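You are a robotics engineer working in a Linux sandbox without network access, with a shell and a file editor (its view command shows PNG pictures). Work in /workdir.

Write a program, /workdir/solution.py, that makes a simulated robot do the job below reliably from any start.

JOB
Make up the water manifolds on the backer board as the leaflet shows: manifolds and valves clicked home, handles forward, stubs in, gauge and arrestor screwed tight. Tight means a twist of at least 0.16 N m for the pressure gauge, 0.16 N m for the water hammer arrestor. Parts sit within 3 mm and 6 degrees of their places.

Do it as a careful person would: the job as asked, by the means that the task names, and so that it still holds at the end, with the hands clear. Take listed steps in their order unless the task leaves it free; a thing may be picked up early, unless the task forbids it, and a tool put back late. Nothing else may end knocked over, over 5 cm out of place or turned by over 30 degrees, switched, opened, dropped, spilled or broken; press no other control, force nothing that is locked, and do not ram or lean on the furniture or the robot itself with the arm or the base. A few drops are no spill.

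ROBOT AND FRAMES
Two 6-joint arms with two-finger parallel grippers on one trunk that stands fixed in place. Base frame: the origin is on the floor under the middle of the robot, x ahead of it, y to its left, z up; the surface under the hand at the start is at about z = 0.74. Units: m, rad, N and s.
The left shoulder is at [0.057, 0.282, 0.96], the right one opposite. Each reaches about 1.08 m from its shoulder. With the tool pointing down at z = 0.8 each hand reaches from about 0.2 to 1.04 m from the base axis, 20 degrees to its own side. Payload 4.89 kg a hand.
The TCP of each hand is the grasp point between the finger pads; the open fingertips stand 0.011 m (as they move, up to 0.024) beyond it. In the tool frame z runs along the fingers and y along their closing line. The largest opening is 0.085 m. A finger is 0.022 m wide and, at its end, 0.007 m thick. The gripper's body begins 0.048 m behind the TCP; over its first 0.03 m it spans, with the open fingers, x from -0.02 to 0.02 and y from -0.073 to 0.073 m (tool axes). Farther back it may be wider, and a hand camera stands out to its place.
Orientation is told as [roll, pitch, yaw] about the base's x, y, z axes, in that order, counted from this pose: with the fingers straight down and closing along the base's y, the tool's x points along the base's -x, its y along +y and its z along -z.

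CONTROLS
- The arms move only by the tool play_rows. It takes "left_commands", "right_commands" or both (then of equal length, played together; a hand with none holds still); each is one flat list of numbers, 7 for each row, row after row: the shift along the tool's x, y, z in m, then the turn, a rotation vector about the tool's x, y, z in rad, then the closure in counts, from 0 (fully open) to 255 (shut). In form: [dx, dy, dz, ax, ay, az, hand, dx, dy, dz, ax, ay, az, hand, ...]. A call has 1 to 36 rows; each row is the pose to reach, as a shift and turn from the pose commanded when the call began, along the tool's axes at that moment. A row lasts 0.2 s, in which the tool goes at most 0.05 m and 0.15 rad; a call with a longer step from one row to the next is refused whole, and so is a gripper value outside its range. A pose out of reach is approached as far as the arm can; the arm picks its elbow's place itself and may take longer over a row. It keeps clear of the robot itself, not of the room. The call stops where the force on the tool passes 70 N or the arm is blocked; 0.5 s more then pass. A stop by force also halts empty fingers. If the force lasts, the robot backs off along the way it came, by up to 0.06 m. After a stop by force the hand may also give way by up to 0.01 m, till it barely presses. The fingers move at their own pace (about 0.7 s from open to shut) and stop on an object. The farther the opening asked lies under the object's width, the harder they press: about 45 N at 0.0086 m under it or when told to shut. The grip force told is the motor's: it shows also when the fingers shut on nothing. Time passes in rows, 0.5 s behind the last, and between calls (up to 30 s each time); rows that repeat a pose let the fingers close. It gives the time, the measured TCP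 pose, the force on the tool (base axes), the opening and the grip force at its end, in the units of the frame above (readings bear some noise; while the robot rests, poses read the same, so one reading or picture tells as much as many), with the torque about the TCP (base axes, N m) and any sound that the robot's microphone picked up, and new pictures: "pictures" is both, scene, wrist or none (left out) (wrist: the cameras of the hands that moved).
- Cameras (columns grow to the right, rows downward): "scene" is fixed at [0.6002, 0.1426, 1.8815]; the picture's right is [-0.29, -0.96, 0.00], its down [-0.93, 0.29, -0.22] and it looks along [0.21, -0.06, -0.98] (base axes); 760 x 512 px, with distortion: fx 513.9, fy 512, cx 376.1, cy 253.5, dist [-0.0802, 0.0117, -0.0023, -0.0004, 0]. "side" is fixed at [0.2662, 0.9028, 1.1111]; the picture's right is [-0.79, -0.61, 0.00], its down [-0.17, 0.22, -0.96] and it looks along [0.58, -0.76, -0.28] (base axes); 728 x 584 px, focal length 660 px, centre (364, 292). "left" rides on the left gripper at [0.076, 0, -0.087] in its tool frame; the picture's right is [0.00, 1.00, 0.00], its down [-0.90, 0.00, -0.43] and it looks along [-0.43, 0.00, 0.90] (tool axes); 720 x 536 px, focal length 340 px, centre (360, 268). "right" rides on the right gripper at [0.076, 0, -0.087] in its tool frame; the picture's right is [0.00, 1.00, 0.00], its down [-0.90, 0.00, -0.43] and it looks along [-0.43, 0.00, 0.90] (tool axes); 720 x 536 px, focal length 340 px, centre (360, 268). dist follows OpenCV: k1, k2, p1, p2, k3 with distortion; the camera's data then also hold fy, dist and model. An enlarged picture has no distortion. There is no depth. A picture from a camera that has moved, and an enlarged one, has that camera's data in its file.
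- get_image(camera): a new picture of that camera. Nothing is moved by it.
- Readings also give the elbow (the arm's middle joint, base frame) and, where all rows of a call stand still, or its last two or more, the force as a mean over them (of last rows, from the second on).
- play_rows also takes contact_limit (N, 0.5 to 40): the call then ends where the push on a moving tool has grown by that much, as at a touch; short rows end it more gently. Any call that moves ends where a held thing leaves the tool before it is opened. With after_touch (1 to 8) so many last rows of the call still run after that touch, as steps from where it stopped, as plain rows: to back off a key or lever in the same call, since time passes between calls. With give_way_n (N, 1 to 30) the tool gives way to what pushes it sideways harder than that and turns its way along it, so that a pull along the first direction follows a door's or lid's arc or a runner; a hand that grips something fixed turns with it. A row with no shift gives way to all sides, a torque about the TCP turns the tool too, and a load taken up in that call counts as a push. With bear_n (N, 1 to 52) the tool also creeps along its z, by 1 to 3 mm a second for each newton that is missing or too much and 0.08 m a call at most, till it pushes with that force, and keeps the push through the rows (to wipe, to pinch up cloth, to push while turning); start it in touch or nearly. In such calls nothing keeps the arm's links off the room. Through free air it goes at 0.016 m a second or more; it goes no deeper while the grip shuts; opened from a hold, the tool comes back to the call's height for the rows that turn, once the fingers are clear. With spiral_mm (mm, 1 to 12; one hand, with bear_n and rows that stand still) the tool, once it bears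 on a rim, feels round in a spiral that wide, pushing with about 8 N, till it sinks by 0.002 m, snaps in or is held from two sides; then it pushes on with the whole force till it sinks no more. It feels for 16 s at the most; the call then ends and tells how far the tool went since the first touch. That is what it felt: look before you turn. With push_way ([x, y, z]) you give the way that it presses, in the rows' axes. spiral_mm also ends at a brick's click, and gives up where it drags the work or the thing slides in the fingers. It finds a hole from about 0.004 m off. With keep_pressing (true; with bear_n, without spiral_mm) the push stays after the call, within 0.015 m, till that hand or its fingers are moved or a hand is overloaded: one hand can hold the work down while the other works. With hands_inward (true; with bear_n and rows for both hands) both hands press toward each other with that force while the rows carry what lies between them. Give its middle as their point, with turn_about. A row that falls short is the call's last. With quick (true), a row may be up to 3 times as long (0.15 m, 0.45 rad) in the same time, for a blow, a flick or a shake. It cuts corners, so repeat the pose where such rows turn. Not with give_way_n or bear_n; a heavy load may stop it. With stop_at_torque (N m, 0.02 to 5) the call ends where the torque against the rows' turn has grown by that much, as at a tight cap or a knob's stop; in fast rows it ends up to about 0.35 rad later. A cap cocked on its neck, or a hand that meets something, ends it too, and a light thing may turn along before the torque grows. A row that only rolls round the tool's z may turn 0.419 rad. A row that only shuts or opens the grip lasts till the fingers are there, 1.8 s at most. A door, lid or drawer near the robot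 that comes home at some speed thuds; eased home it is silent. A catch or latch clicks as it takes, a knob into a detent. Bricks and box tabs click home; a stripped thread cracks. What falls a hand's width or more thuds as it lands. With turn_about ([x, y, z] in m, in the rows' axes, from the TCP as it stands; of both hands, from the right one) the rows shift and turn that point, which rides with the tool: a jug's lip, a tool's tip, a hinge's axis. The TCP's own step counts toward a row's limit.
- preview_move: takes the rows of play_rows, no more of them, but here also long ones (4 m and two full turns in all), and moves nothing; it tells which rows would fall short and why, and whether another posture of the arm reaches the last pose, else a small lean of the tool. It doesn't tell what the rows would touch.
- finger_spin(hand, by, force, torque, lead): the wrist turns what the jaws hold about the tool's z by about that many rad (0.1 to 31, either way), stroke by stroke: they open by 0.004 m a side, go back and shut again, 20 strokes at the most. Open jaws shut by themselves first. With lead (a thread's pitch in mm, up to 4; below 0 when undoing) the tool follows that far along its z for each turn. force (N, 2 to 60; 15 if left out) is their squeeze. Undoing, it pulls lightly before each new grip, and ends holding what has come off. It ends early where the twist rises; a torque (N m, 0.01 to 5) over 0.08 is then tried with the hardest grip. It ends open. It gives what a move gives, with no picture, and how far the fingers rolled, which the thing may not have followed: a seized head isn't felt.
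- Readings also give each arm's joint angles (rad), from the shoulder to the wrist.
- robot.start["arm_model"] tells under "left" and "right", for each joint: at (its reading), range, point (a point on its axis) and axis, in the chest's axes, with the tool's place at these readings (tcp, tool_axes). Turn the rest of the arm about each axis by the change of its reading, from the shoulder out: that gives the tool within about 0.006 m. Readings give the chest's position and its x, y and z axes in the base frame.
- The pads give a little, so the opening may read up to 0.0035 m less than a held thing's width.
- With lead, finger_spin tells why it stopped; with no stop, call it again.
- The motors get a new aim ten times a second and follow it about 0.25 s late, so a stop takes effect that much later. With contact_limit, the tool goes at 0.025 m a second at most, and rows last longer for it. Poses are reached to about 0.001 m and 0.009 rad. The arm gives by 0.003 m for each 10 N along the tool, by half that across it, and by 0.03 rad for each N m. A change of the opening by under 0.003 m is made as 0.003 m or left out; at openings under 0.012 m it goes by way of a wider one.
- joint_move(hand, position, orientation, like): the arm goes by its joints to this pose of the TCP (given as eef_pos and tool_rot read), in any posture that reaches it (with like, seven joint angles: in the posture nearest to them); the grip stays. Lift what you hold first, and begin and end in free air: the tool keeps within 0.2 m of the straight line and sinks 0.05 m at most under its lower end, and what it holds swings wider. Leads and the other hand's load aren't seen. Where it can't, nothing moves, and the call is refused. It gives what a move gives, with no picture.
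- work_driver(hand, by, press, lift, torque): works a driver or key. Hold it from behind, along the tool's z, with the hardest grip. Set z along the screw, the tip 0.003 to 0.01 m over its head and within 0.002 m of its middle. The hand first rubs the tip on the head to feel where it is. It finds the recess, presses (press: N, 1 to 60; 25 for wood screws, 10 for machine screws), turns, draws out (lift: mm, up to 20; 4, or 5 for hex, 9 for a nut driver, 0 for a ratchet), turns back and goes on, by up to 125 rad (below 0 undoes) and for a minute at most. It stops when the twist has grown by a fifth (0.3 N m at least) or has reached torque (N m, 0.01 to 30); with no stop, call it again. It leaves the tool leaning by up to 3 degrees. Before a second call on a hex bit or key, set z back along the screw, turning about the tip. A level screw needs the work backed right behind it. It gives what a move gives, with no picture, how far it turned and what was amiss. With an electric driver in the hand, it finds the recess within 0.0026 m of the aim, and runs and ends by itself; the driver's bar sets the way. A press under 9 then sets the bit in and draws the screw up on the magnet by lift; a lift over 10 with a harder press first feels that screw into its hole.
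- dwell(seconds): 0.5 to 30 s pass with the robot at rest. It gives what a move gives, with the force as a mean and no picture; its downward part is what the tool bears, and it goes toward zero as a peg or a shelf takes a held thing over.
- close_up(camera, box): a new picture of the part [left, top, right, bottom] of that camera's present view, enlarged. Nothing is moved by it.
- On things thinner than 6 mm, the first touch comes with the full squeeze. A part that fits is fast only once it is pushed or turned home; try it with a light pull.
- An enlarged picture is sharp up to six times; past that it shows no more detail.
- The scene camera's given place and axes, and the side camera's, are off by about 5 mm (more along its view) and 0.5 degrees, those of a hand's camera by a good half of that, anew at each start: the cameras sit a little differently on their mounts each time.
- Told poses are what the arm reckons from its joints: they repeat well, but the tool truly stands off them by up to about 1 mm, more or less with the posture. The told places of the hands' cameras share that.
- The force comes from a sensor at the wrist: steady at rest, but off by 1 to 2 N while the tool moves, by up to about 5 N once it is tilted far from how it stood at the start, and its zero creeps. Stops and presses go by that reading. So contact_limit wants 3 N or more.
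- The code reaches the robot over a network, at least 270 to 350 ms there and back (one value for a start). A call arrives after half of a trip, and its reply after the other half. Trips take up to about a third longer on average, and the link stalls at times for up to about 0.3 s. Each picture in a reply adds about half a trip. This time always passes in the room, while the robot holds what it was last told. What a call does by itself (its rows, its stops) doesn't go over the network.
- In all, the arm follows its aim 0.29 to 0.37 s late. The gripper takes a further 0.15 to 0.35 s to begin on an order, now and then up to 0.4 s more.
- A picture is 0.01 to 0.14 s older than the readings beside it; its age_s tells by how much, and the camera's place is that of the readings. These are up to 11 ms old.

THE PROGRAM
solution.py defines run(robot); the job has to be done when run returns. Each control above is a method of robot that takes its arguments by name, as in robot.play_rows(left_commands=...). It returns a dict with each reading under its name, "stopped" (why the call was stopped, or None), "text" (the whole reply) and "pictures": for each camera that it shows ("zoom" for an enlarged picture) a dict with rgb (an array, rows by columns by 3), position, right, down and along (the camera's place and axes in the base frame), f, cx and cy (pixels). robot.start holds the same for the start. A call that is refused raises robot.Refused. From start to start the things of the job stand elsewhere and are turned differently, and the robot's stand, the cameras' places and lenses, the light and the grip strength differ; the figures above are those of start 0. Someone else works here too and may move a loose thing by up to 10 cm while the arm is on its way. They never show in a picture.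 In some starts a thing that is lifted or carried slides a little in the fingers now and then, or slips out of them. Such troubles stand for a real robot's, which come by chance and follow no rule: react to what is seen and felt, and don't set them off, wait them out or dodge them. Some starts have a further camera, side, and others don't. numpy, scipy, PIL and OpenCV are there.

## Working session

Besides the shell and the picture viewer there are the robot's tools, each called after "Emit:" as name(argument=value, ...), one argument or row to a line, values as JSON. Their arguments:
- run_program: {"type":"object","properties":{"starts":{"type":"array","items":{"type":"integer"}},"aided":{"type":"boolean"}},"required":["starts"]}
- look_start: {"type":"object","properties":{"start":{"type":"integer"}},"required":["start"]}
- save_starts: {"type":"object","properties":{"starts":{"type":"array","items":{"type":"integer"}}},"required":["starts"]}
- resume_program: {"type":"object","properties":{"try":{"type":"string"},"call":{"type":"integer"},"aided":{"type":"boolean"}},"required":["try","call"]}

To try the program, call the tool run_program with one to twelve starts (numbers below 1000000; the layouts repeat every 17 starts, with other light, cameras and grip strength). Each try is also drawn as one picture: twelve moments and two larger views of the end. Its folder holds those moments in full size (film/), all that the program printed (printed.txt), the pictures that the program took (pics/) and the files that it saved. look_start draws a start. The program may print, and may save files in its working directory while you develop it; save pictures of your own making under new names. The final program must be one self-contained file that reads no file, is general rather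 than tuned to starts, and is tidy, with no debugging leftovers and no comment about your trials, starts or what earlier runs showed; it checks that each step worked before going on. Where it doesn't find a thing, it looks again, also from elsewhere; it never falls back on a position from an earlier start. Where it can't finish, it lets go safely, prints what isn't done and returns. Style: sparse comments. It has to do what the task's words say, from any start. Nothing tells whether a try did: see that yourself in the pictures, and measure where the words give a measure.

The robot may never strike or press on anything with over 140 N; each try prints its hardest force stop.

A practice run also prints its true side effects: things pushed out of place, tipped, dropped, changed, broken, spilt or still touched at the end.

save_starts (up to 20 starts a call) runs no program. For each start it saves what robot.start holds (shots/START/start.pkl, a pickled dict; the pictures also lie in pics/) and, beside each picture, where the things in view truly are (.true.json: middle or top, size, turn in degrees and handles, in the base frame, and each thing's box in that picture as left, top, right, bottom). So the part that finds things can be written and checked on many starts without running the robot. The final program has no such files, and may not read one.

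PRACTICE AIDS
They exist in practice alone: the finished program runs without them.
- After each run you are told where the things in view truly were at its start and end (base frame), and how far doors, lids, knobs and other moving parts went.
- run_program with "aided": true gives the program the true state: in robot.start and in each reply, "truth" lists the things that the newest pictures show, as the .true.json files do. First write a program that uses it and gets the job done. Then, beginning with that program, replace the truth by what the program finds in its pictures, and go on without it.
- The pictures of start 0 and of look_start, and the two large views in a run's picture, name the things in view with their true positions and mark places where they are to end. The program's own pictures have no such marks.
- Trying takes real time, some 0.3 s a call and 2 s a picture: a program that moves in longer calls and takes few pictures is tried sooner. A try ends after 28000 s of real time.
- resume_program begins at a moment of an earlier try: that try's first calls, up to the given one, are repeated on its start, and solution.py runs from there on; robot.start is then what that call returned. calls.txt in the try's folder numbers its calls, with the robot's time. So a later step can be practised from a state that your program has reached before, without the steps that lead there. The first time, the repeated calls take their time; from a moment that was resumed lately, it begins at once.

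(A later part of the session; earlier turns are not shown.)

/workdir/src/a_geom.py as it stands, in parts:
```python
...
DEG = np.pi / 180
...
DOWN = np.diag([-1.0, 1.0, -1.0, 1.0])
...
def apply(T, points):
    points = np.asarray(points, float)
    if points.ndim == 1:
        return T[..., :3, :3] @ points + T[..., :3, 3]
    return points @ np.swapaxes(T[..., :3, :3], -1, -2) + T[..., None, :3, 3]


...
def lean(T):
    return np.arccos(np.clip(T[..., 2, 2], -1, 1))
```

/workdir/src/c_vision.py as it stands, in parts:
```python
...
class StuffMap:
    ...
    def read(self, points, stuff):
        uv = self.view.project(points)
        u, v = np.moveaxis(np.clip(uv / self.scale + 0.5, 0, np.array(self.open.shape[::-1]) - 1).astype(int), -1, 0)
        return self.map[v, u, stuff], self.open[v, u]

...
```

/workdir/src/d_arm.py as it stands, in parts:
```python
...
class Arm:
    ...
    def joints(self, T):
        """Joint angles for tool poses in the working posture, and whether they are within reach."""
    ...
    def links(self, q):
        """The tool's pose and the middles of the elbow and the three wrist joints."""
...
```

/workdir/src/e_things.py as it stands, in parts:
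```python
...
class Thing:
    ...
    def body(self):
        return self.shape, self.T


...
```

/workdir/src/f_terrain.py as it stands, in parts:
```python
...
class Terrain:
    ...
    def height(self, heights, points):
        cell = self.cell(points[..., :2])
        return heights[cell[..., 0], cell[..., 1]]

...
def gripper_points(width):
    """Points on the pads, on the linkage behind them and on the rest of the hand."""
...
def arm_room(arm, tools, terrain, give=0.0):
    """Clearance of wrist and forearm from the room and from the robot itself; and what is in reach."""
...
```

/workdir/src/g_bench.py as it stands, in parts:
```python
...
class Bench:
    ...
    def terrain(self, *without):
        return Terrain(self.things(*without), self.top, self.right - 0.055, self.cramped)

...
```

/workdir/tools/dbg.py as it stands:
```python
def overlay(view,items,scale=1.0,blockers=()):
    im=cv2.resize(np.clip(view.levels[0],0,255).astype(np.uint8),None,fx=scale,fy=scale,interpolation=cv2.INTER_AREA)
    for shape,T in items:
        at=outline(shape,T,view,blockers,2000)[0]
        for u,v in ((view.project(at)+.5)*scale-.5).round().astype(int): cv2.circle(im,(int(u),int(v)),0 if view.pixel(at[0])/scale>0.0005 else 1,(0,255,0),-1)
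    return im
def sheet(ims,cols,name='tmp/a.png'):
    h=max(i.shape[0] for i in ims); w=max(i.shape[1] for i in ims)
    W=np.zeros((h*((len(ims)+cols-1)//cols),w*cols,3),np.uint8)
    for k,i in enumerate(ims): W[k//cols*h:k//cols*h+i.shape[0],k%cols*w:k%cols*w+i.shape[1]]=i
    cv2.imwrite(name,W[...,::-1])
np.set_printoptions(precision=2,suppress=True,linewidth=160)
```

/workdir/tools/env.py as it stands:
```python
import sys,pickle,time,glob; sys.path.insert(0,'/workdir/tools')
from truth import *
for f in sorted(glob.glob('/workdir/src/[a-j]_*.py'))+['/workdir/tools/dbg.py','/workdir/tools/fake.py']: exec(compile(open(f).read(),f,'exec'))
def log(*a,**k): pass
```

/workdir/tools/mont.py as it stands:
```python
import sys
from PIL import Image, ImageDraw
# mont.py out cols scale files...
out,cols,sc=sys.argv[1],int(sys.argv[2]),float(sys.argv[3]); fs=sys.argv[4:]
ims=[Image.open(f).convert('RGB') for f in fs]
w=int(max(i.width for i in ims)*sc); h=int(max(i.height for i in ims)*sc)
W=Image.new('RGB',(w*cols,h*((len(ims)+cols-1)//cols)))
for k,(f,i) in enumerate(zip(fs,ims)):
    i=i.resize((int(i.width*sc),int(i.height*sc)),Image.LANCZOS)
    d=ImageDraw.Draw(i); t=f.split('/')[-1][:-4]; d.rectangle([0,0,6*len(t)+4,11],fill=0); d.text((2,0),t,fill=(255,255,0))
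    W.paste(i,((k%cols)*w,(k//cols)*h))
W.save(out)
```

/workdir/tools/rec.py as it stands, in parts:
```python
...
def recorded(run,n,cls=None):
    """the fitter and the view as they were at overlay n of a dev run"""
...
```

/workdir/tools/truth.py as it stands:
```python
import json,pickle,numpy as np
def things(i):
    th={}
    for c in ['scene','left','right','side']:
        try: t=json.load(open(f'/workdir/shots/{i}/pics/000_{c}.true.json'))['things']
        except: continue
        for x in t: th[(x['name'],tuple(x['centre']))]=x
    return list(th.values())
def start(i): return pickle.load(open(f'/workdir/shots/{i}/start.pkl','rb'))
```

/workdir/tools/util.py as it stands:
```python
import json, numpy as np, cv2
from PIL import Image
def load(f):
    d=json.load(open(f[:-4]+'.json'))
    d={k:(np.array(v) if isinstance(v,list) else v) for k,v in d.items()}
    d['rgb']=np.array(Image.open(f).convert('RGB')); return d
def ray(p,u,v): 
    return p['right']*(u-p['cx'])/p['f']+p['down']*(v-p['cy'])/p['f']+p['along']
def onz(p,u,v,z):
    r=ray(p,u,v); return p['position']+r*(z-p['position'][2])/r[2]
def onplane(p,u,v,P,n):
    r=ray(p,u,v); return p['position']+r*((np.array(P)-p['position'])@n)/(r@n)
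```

```bash
cd /workdir; for d in runs/021_* runs/022_*; do echo "== $d"; grep -B9 -A4 -m1 "finger_spin" $d/printed.txt | grep "in hand\|host\|over\|entered\|spiral\|SEATED" | cut -c1-130; done
```

```text
== runs/021_start34
351 in hand water hammer arrestor 0.9175 [-0.39  0.24 -0.36] [ 0.13 -0.47  0.  ] [27]
351 host hot manifold 0.9196 [-0.47 -0.19 -0.3 ] [-0.05  0.01  0.24] [28]
353 in hand water hammer arrestor 0.9149 [0.03 0.01 0.  ] [0.03 0.03 0.  ] [29]
353 host hot manifold 0.8909 [ 0.26 -0.02 -0.41] [-0.03  0.    0.15] [30]
356 over [ 0.56  0.3  19.15] 
362 entered [0.56 0.3  4.35] [-0.57  0.39  7.08] 
463 SEATED water hammer arrestor 0.882 [ 0.94  0.08 -2.21] [0.1  0.25 0.  ] [31]
== runs/021_start37
644 in hand water hammer arrestor 0.9132 [-0.34 -0.46  0.51] [-0.17 -0.25  0.  ] [47]
644 host hot manifold 0.8932 [ 0.04 -0.45 -0.23] [ 0.05  0.05 -0.18] [48]
646 in hand water hammer arrestor 0.9076 [-0.04 -0.    0.03] [ 0.    0.03 -0.  ] [49]
646 host hot manifold 0.9219 [ 0.37 -0.23 -0.2 ] [0.03 0.04 0.23] [50]
648 over [ 0.3   0.02 18.94] 
655 entered [0.4  0.12 3.84] [-2.24  0.43  7.97] 
752 SEATED water hammer arrestor 0.8924 [ 0.58  0.08 -1.77] [-0.04 -0.02 -0.  ] [51]
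== runs/021_start38
381 in hand water hammer arrestor 0.8366 [-0.37  0.46  0.23] [ 0.34 -0.18 -0.  ] [26]
381 host hot manifold 0.8869 [-0.56  1.44  0.06] [-0.02  0.    0.09] [27]
383 in hand water hammer arrestor 0.8446 [ 0.07 -0.02 -0.02] [-0.01  0.04  0.  ] [28]
383 host hot manifold 0.9147 [ 0.08 -0.53 -0.21] [ 0.03  0.01 -0.19] [29]
386 over [ 0.23  0.15 19.2 ] 
392 entered [ 0.13 -0.15  4.  ] [-1.28  0.62  7.3 ] 
492 SEATED water hammer arrestor 0.8828 [ 0.3   0.17 -1.95] [0.14 0.05 0.  ] [30]
== runs/021_start43
465 in hand water hammer arrestor 0.8683 [-0.36  0.25  0.44] [ 0.67 -0.51  0.  ] [36]
465 host hot manifold 0.9135 [ 0.22  0.62 -0.3 ] [-0.05 -0.01 -0.05] [37]
467 in hand water hammer arrestor 0.9003 [-0.21 -0.04  0.18] [-0.03 -0.03 -0.  ] [38]
467 host hot manifold 0.9103 [-0.19  0.11 -0.61] [-0.04 -0.    0.13] [39]
470 over [ 0.94  0.25 19.25] 
476 entered [0.94 0.45 4.25] [-1.74  1.36  7.39] 
577 SEATED water hammer arrestor 0.8816 [ 1.12  0.25 -2.36] [-0.04  0.3  -0.  ] [40]
== runs/022_start35
550 host assembly 0.8378 [ 0.88  0.57 -0.24] [-0.12 -0.08  0.29] [42]
550 in hand water hammer arrestor 0.9196 [-0.33 -0.15  0.04] [-0.07 -0.23  0.  ] [43]
550 host hot manifold 0.9222 [-1.37  0.26  0.02] [-0.02  0.    0.61] [44]
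553 in hand water hammer arrestor 0.8499 [-0.27 -0.02 -0.01] [ 0.   -0.47  0.  ] [45]
553 host hot manifold 0.9237 [-0.87  0.23 -0.01] [-0.01 -0.    0.17] [46]
555 over [-0.45  0.23 18.65] 
561 entered [-0.05  0.03 10.45] [-0.83  0.35  7.42] 
567 spiral [ 0.75 -0.07  4.05] [-0.41 -0.26  7.04] 
671 SEATED water hammer arrestor 0.9116 [ 0.16 -0.87 -2.35] [ 0.23 -0.02  0.  ] [47]
== runs/022_start36
301 host assembly 0.828 [0.71 0.22 0.18] [-0.09 -0.13 -0.16] [24]
301 in hand water hammer arrestor 0.8605 [-0.06  0.1  -0.04] [-0.25 -0.37 -0.  ] [25]
301 host hot manifold 0.9179 [-1.04  0.45  0.03] [-0.02  0.    0.2 ] [26]
305 in hand water hammer arrestor 0.8921 [ 0.05  0.04 -0.06] [-0.02 -0.07 -0.  ] [27]
305 host hot manifold 0.8606 [-1.25  0.58  0.05] [-0.02  0.    0.07] [28]
307 over [-0.61  0.14 18.98] 
313 entered [-0.11  0.14 10.58] [-1.    0.89  6.61] 
320 spiral [-0.11 -0.96  4.18] [-1.21  0.45  7.15] 
426 SEATED water hammer arrestor 0.9355 [-0.05 -1.3  -2.  ] [ 0.04 -0.04 -0.  ] [29]
== runs/022_start39
325 host assembly 0.8517 [ 0.32 -0.45  0.42] [-0.04 -0.12 -0.47] [27]
325 in hand water hammer arrestor 0.9071 [0.06 0.04 0.04] [ 0.03 -0.24 -0.  ] [28]
325 host hot manifold 0.9061 [-1.07  0.23  0.02] [-0.02  0.01  0.41] [29]
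328 in hand water hammer arrestor 0.91 [ 0.06 -0.02 -0.11] [ 0.05 -0.11 -0.  ] [30]
328 host hot manifold 0.8948 [-1.01  0.4  -0.11] [0.   0.   0.08] [31]
331 over [-0.12 -0.78 18.78] 
337 entered [-0.22 -0.78  4.18] [-0.13 -0.51  6.51] 
436 SEATED water hammer arrestor 0.8536 [-0.02 -0.92 -2.19] [0.16 0.23 0.  ] [32]
== runs/022_start40
339 host assembly 0.8212 [-0.    0.58  0.11] [-0.08 -0.11  0.16] [26]
339 in hand water hammer arrestor 0.8178 [-0.94  0.47  0.69] [-1.16 -1.29  0.01] [27]
339 host hot manifold 0.8931 [-1.17  0.36  0.05] [-0.02  0.    0.13] [28]
342 in hand water hammer arrestor 0.7988 [ 0.06  0.09 -0.08] [-0.08 -0.06 -0.  ] [29]
342 host hot manifold 0.8632 [-1.19  0.28  0.01] [-0.01  0.    0.11] [30]
345 over [-0.13  0.39 19.35] 
351 entered [-0.03  0.19 10.55] [-1.22  1.33  6.31] 
356 spiral [ 1.07 -0.81  3.95] [-0.6   1.47  6.52] 
459 SEATED water hammer arrestor 0.9565 [ 0.1  -0.74 -2.66] [ 0.26 -0.12 -0.  ] [31]
== runs/022_start41
341 host assembly 0.8404 [-0.42 -0.74  0.23] [-0.   -0.12 -0.41] [27]
341 in hand water hammer arrestor 0.8635 [-0.07 -0.35  0.4 ] [-0.4  -0.67  0.  ] [28]
341 host hot manifold 0.895 [-0.84  0.16  0.05] [-0.02  0.   -0.02] [29]
344 in hand water hammer arrestor 0.8982 [ 0.2  -0.09 -0.07] [0.14 0.17 0.  ] [30]
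344 host hot manifold 0.9137 [-0.73  0.05 -0.1 ] [0.   0.   0.06] [31]
347 over [-0.53 -0.13 19.03] 
353 entered [-0.43 -0.53 10.53] [-1.19  0.76  7.21] 
358 spiral [ 0.37 -1.33  4.33] [-0.78  0.39  7.66] 
462 SEATED water hammer arrestor 0.9301 [-0.25 -1.84 -2.06] [ 0.32 -0.22 -0.  ] [32]
== runs/022_start42
422 host assembly 0.8538 [0.39 0.39 0.09] [-0.01 -0.13 -0.03] [30]
422 in hand water hammer arrestor 0.8681 [-0.14 -0.42  0.36] [-0.32 -0.17  0.  ] [31]
422 host hot manifold 0.8579 [-0.21  0.12 -0.3 ] [0.04 0.03 0.16] [32]
425 in hand water hammer arrestor 0.8892 [-0.01 -0.06 -0.03] [ 0.14 -0.03  0.  ] [33]
425 host hot manifold 0.8591 [-0.05 -0.04 -0.17] [0.01 0.03 0.09] [34]
428 over [ 0.33  0.53 18.89] 
434 entered [-0.37  0.53  4.09] [-1.96  1.57  7.12] 
533 SEATED water hammer arrestor 0.8539 [-0.16  0.54 -1.62] [-0.02 -0.01 -0.  ] [35]
== runs/022_start44
320 host assembly 0.8669 [0.62 0.67 0.16] [-0.16  0.02 -0.03] [26]
320 in hand water hammer arrestor 0.908 [-0.61 -0.    0.42] [-0.21 -0.33  0.  ] [27]
320 host hot manifold 0.9296 [ 0.43 -0.35 -0.05] [-0.1   0.03  0.14] [28]
324 in hand water hammer arrestor 0.9386 [-0.08 -0.06  0.05] [ 0.06 -0.01  0.  ] [29]
324 host hot manifold 0.9245 [ 0.35 -0.56 -0.21] [-0.04  0.02  0.15] [30]
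326 over [ 0.32  0.41 18.42] 
333 entered [0.52 0.51 4.02] [1.26 0.44 7.39] 
437 SEATED water hammer arrestor 0.9105 [ 0.15  0.12 -2.2 ] [-0.05  0.38 -0.  ] [31]
== runs/022_start45
375 host assembly 0.8878 [-0.23 -0.84 -0.16] [ 0.01 -0.02  0.17] [30]
375 in hand water hammer arrestor 0.9172 [-0.21  0.74  0.33] [ 0.3 -0.2 -0. ] [31]
375 host hot manifold 0.9134 [ 0.19 -0.49 -0.46] [-0.05 -0.01  0.12] [32]
379 in hand water hammer arrestor 0.8989 [ 0.01 -0.   -0.06] [-0.01 -0.11 -0.  ] [33]
379 host hot manifold 0.9017 [ 0.16 -0.45 -0.55] [-0.03 -0.01  0.17] [34]
381 over [ 0.24  0.27 19.38] 
388 entered [0.14 0.07 3.78] [0.9  1.51 7.7 ] 
489 SEATED water hammer arrestor 0.9091 [ 0.81 -0.35 -1.88] [-0.03 -0.01  0.  ] [35]
498 SEATED cold manifold 0.9459 [-0.25  0.82 -0.2 ] [ 0.07 -0.39 -0.14] [36]
```

```bash
cd /workdir; r=runs/022_start; python tools/mont.py tmp/m.png 3 0.75 ${r}36/v032.jpg ${r}36/v034.jpg ${r}42/v038.jpg ${r}40/v037.jpg ${r}36/v036.jpg ${r}36/v037.jpg ${r}35/v010.jpg ${r}40/v013.jpg ${r}40/v023.jpg
```

```text
(no output)
```

View /workdir/tmp/m.png

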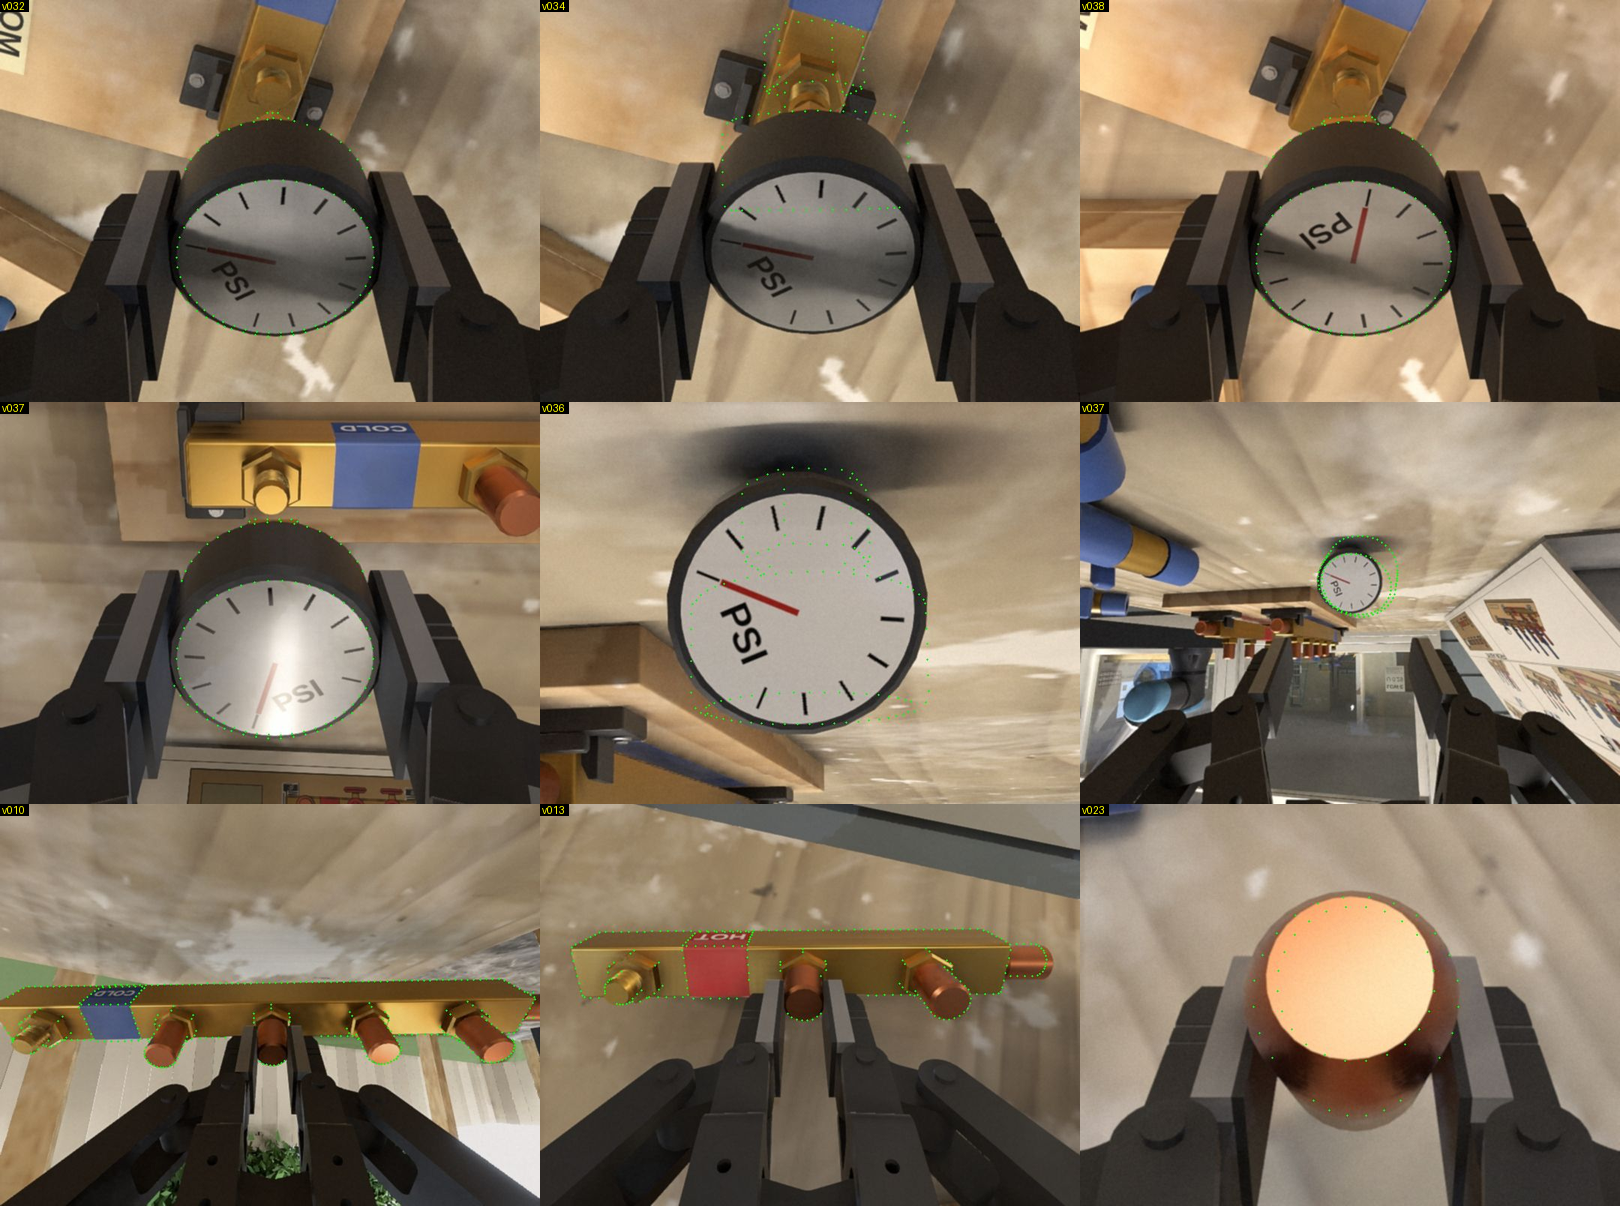

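```bash
cd /workdir; p(){ echo "== $1"; awk -v a=$2 -v b=$3 '{if($1+0>0)t=$1+0; if(t>=a&&t<=b)print}' runs/$1/printed.txt | grep -v "^[0-9]* press"| cut -c1-200; }; p 022_start35 85 275; p 022_start42 1300 1425; p 022_start45 1255 1345;  p 022_start41 1335 1375
```

```text
== 022_start35
98 sight cold manifold 0.8476 [ 2.78  2.37 -1.43] 1.241 [2]
106 grip 26 [1.96 0.12 1.05] 
   > play_rows ['stopped in row 5 (left hand): the held thing left the tool; the commanded pose is now the measured one']
   > play_rows ['stopped in row 8 (left hand): the held thing left the tool; the commanded pose is now the measured one']
114 SETBACK the cold manifold slipped out 
119 spot cold manifold 1 ([821.53 206.79 759.5 ] 0.895) 
119 survey ['cold manifold'] [] [3]
119 move cold manifold left 9.006 1.51 [873.3   69.55 756.89] [581.29 440.75 753.1 ] 
133 sight cold manifold 0.8345 [ 1.62  2.06 -1.94] 1.771 [4]
140 SETBACK the cold manifold has something in the way 
144 spot cold manifold 1 ([817.63 140.34 758.52] 0.8983) 
144 survey ['cold manifold'] [] [5]
144 move cold manifold left 10.93 13.98 [869.5    3.14 756.22] [702.22 683.34 753.1 ] 
158 sight cold manifold 0.9425 [ 1.53  1.23 -2.63] 1.02 [6]
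166 grip 15.1 [ 0.96 -0.31  0.51] 
175 in hand cold manifold 0.917 [-0.49  0.41  0.1 ] [ 0.13 -0.43  0.19] [7]
180 stand -0.05896 [-0.2  0.1  0.4] 
186 sight cold manifold 0.9037 [-0.66 -0.27  0.  ] 0.7803 [8]
186 move cold manifold left 6.501 44.25 [691.34 536.73 753.1 ] [567.29 445.   740.  ] 
192 sight cold manifold 0.8996 [-0.25  0.35  0.22] 0.08472 [9]
200 grip 15.6 [-0.38  3.   -2.85] 
213 in hand cold manifold 0.894 [-13.23   0.01   6.32] [ -0.01 -39.89  -0.91] [10]
222 stand -0.09856 [-0.1  0.7 -0.1] 
227 sight cold manifold 0.9012 [ 0.05 -0.55 -0.31] 0.16 [11]
227 move cold manifold left 0.1565 0.1529 [692.05 516.45 767.69] final 
232 sight cold manifold 0.8267 [ 0.23  0.34 -0.53] 0.4807 [12]
241 grip 26 [ 0.12 -0.51  0.96] 
249 host assembly 0.9634 [-7.12  1.3   0.25] [0.06 0.   0.72] [13]
249 in hand cold manifold 0.9051 [-1.09  0.28 -0.69] [-0.03 -0.76  0.08] [14]
249 host backer board 0.9546 [-0.03  0.06  0.28] [ 0.03 -0.01  0.03] [15]
252 in hand cold manifold 0.9362 [-0.09  0.04  0.1 ] [-0.16  0.04  0.07] [16]
252 host backer board 0.9547 [-0.28 -0.46  0.25] [ 0.03 -0.01 -0.03] [17]
254 over [ 0.78 -0.04 20.52] 
262 entered [0.88 0.06 0.92] [-0.88 -0.13 12.66] 
265 bear 24 [ 1.28 -0.34  0.52] [-3.45 -0.61 22.91] 
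268 bear 31 [ 1.08 -0.34  0.22] [-5.48  0.09 30.43] 
== 022_start42
1304 entered [-0.23  0.16 20.63] [-1.08 -0.29 13.51] 
   > play_rows ['the right tool went since the first touch: [-0.0005, -0.0002, -0.0006]']
1324 spiral [-0.42 -0.65 -0.97] [ 1.26 -0.07  7.55] 
1332 SEATED cold stub 0.9916 [ 1.06 -0.4  -1.08] [ 0.22 -1.16  0.  ] [121]
1332 move cold stub right 0.01567 0.5117 [ 640.9  -242.1   796.96] final 
1338 sight cold stub 0.9849 [ 0.26  1.07 -0.06] 0.3148 [122]
1347 grip 15.7 [0.84 0.33 0.51] 
1353 host assembly 0.7976 [ 0.04  0.24 -0.5 ] [-0.05 -0.08 -0.05] [123]
1353 in hand cold stub 0.8259 [ 0.95 -0.15  0.13] [0.36 1.75 0.  ] [124]
1353 host cold valve 0.7822 [0.39 0.16 0.02] [-0.03 -0.01 -0.01] [125]
1357 in hand cold stub 0.7992 [-0.98  0.07  1.75] [-0.09  1.38  0.02] [126]
1357 host cold valve 0.783 [ 0.6   0.19 -0.01] [-0.03 -0.    0.07] [127]
1360 over [-0.43  0.5  27.49] 
1366 entered [ 0.57  0.9  18.19] [-1.75 -1.15 12.27] 
   > play_rows ['the right tool went since the first touch: [0.0004, 0.0003, -0.0003]']
1386 spiral [ 0.36  0.83 17.99] [-0.39 -0.81  7.43] 
1390 host assembly 0.7957 [-0.06 -0.16 -0.14] [-0.22  0.08  0.03] [128]
1390 in hand cold stub 0.7806 [ 0.23 -0.04  0.72] [0.07 2.62 0.01] [129]
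1390 host cold valve 0.7741 [0.31 0.35 0.04] [-0.06 -0.01  0.09] [130]
1394 in hand cold stub 0.8215 [-4.01  0.21  9.44] [-0.19  5.54  0.07] [131]
1394 host cold valve 0.8198 [0.13 0.55 0.04] [-0.02  0.   -0.01] [132]
1397 over [ 0.09  0.14 27.79] 
1404 entered [-0.3  -0.38  8.89] [-1.29 -1.47 12.8 ] 
1411 SEATED cold stub 0.9902 [ 1.68  0.57 -1.57] [ 0.15 -0.75 -0.  ] [133]
1411 move hot stub right 0.2477 0.3279 [ 659.72 -293.64  796.98] final 
1421 sight hot stub 0.999 [ 0.99  1.09 -0.11] 0.1715 [134]
== 022_start45
1255 SEATED cold valve 0.8617 [-0.71 -1.1  -0.04] [ 0.24  0.16 -0.2 ] [96]
1255 move hot valve left 6.634 30.56 [755.84 362.56 754.54] [761.3  360.7  772.05] 
1268 sight hot valve 0.9272 [-1.54 -0.19  0.22] 0.3453 [97]
1276 grip 25.6 [ 1.34  0.06 -1.01] 
1284 in hand hot valve 0.8926 [-0.41 -0.53 -0.41] [-2.33 -0.38 -1.71] [98]
1288 stand 13.38 [ 1.   0.  -2.7] 
1289 SETBACK something lies where the hot valve was to stand 
1297 stand 13.35 [ 1.1 -0.1  1.6] 
1302 sight hot valve 0.916 [2.22 0.08 0.95] 6.903 [99]
1307 survey [] [] [100]
1307 move hot valve left 0.9801 15.19 [798.22 226.08 773.  ] final 
1317 sight hot valve 0.8853 [-1.04  0.85 -0.1 ] 0.4908 [101]
1325 grip 24.8 [0.78 0.73 0.15] 
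1335 host assembly 0.8153 [0.28 0.44 0.05] [-0.28 -0.26  0.08] [102]
1335 in hand hot valve 0.9048 [-2.8   0.12  4.56] [ 0.21 -1.37  0.03] [103]
1335 host hot manifold 0.9035 [ 0.11 -0.2   0.02] [-0.02 -0.01 -0.17] [104]
1339 in hand hot valve 0.9138 [-0.29 -0.02  0.21] [ 0.02 -0.19  0.12] [105]
1339 host hot manifold 0.9094 [ 0.3  -0.4   0.09] [-0.04 -0.01 -0.15] [106]
1342 over [-0.72 -0.56 27.84] 
== 022_start41
1338 grip 15.5 [-0.4  -1.14 -0.64] 
1345 host assembly 0.7846 [ 0.    0.22 -0.4 ] [-0.02 -0.06 -0.05] [128]
1345 in hand cold stub 0.8311 [ 2.21  0.28 -1.45] [0.52 1.17 0.01] [129]
1345 host cold valve 0.7996 [ 0.31 -0.54  0.02] [-0.    0.01 -0.01] [130]
1349 in hand cold stub 0.8394 [ 0.13 -0.02 -0.17] [-0.02 -0.07 -0.  ] [131]
1349 host cold valve 0.8545 [ 0.11 -0.68  0.07] [ 0.    0.01 -0.02] [132]
1352 over [-0.33  0.66 27.76] 
1357 entered [-0.13  0.96 22.36] [-1.69 -0.42 14.37] 
   > play_rows ['the right tool went since the first touch: [-0.0025, -0.0008, -0.0208]', 'stopped in row 3 (right hand): it sank and bears again, or is held from two sides; the commanded pose is now 
1366 spiral [-2.83 -0.04  1.56] [-0.36  0.17  6.86] 
1373 SEATED cold stub 0.991 [ 1.52  0.96 -1.1 ] [ 0.57 -1.75  0.  ] [133]
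1373 move hot stub right 0.02781 0.2878 [ 619.57 -410.42  796.9 ] final 
```

```bash
cd /workdir; r=runs/022_start; python tools/mont.py tmp/m.png 4 0.55 ${r}35/v002.jpg ${r}35/v004.jpg ${r}35/v006.jpg ${r}35/v007.jpg ${r}35/v008.jpg ${r}35/v009.jpg ${r}35/v011.jpg ${r}35/v013.jpg ${r}45/v097.jpg ${r}45/v098.jpg ${r}45/v099.jpg ${r}42/v131.jpg
```

```text
(no output)
```

View /workdir/tmp/m.png

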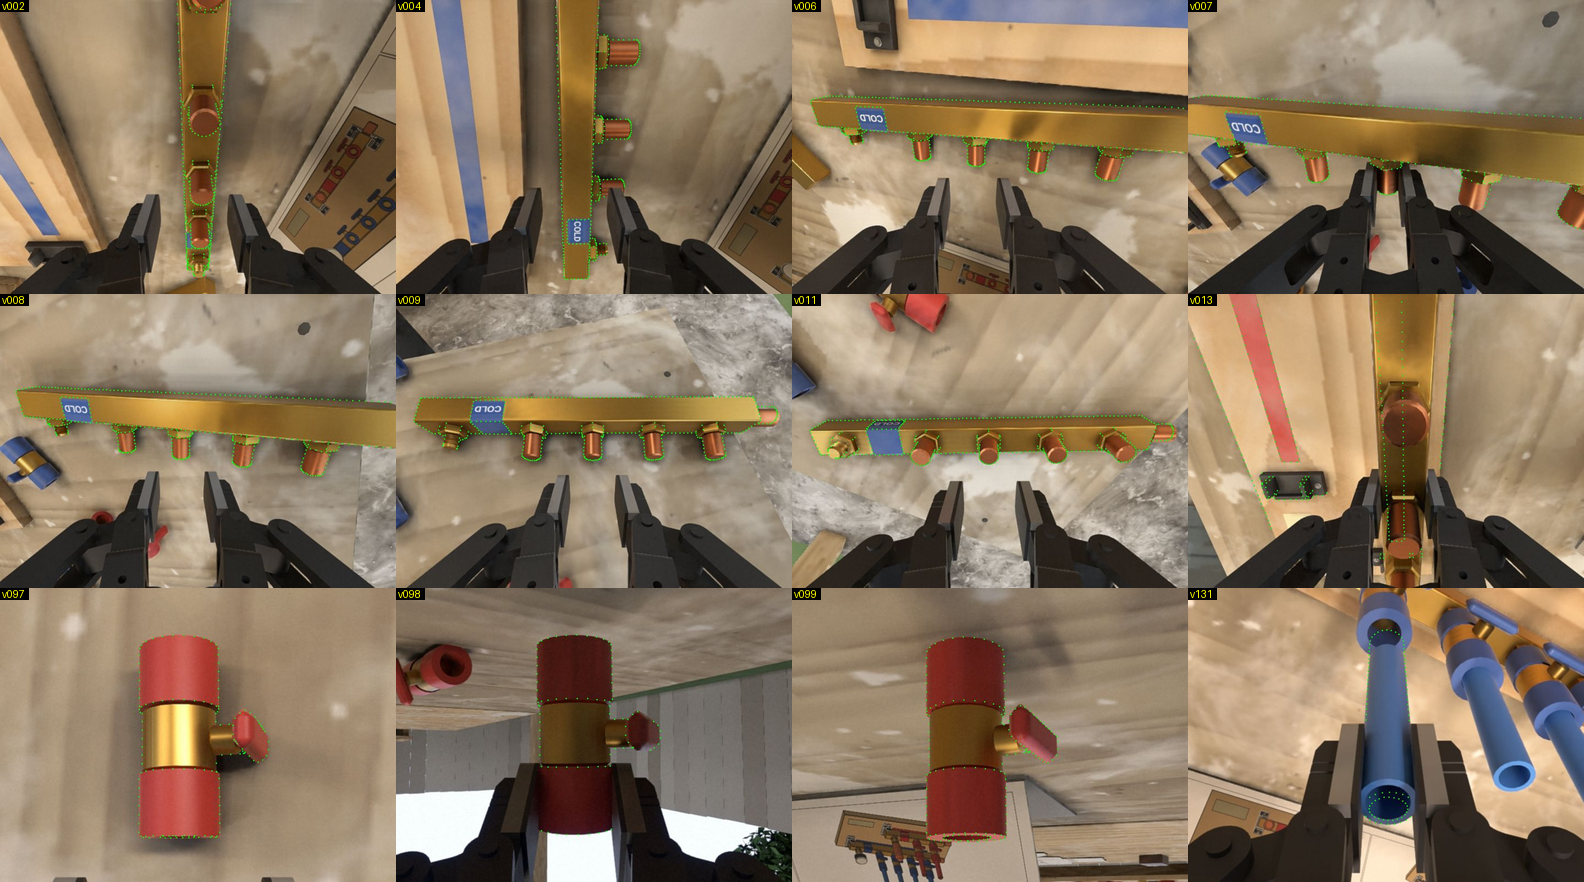

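```bash
cd /workdir; awk '$2>1275 && $2<1304' runs/022_start45/calls.txt; cat > tmp/v4.py <<'E'
exec(open('tools/env.py').read()); exec(open('tools/rec.py').read())
np.set_printoptions(precision=2,suppress=True,linewidth=200)
for n in (98,99):
    b,arm,v=recorded('runs/022_start45',n)
    print(arm.tool[:3,3]*1e3,arm.tool[:3,2],arm.tool[:3,0],lean(arm.tool@DOWN)/DEG)
    q,ok=arm.joints(arm.tool); print(q,ok); print(np.array(arm.links(q)[1])*1e3)
    t=b.terrain(); pads,body=gripper_points(26); P=apply(arm.tool,body); d=P[:,2]-t.height(t.fine,P); print(d.min()*1e3,body[d.argmin()]*1e3,arm_room(arm,arm.tool[None],t))
    if arm.held: print((arm.tool@arm.in_hand)[:3,3]*1e3)
print([(p.name,p.middle*1e3) for p in b.parts[8:10]],b.front)
E
OMP_NUM_THREADS=1 python tmp/v4.py; grep -h "^[0-9]* stand" runs/02[12]*/printed.txt | awk '{print int($3+10.5)-10}' | sort -n | uniq -c; ls runs/022_start45/film
```

```text
503 1276.1 s play_rows
504 1278.0 s play_rows
505 1283.5 s play_rows
506 1283.8 s close_up
507 1285.8 s play_rows
508 1287.5 s play_rows
509 1289.3 s play_rows
510 1293.1 s play_rows
511 1297.2 s play_rows
512 1298.8 s play_rows
513 1300.0 s play_rows
514 1302.3 s play_rows
515 1302.6 s close_up
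[748.36 353.29 832.93] [ 0.75  0.43 -0.5 ] [-0.43 -0.25 -0.87] 60.04039029461696
[0.07 0.86 1.92 3.74 2.08 0.33] True
[[ 380.43  396.54 1238.25]
 [ 519.49  386.36  871.84]
 [ 509.7   252.68  871.84]
 [ 566.66  248.51  953.83]]
48.62612310019709 [ 96.  18. -80.] (array([0.05]), array([ True]))
[762.49 361.5  802.59]
[728.21 239.59 848.94] [ 0.82 -0.26 -0.51] [-0.48  0.16 -0.86] 59.44980684429751
[-0.03  0.78  2.07  3.86  1.28 -0.19] True
[[ 358.37  429.95 1262.53]
 [ 471.74  433.73  887.26]
 [ 476.21  299.77  887.26]
 [ 529.14  301.54  972.  ]]
65.76854559424294 [ 96. -18. -80.] (array([0.07]), array([ True]))
[('hot valve', array([923.57, 328.19, 754.59])), ('hot valve', array([796.  , 226.  , 772.05]))] 0.5460000000000003
      1 -6
      1 -5
     19 -1
     71 0
     29 1
      1 2
      2 13
00_0s.png
01_70s.png
02_123s.png
03_183s.png
04_271s.png
05_385s.png
06_542s.png
07_801s.png
08_1103s.png
09_1362s.png
10_1592s.png
11_1816s.png
```

```bash
cd /workdir; ls; wc -l src/*; cat mk
```

```text
__pycache__
exp
keep
mk
pics
runs
shots
solution.py
src
start0
tmp
tools
   103 src/a_geom.py
   190 src/b_shapes.py
   284 src/c_vision.py
   161 src/d_arm.py
   236 src/e_things.py
    98 src/f_terrain.py
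   369 src/g_bench.py
   251 src/h_plan.py
   134 src/i_hands.py
   308 src/j_job.py
  2134 total
#!/bin/sh
# mk exp.py [state.pkl]
cd /workdir; cat src/[a-j]_*.py exp/dev.py "$1" > solution.py
[ -n "$2" ] && python -c "
import base64,zlib,sys
print('STATE=%r'%base64.b64encode(zlib.compress(open('$2','rb').read())))" >> solution.py
python -m py_compile solution.py
```

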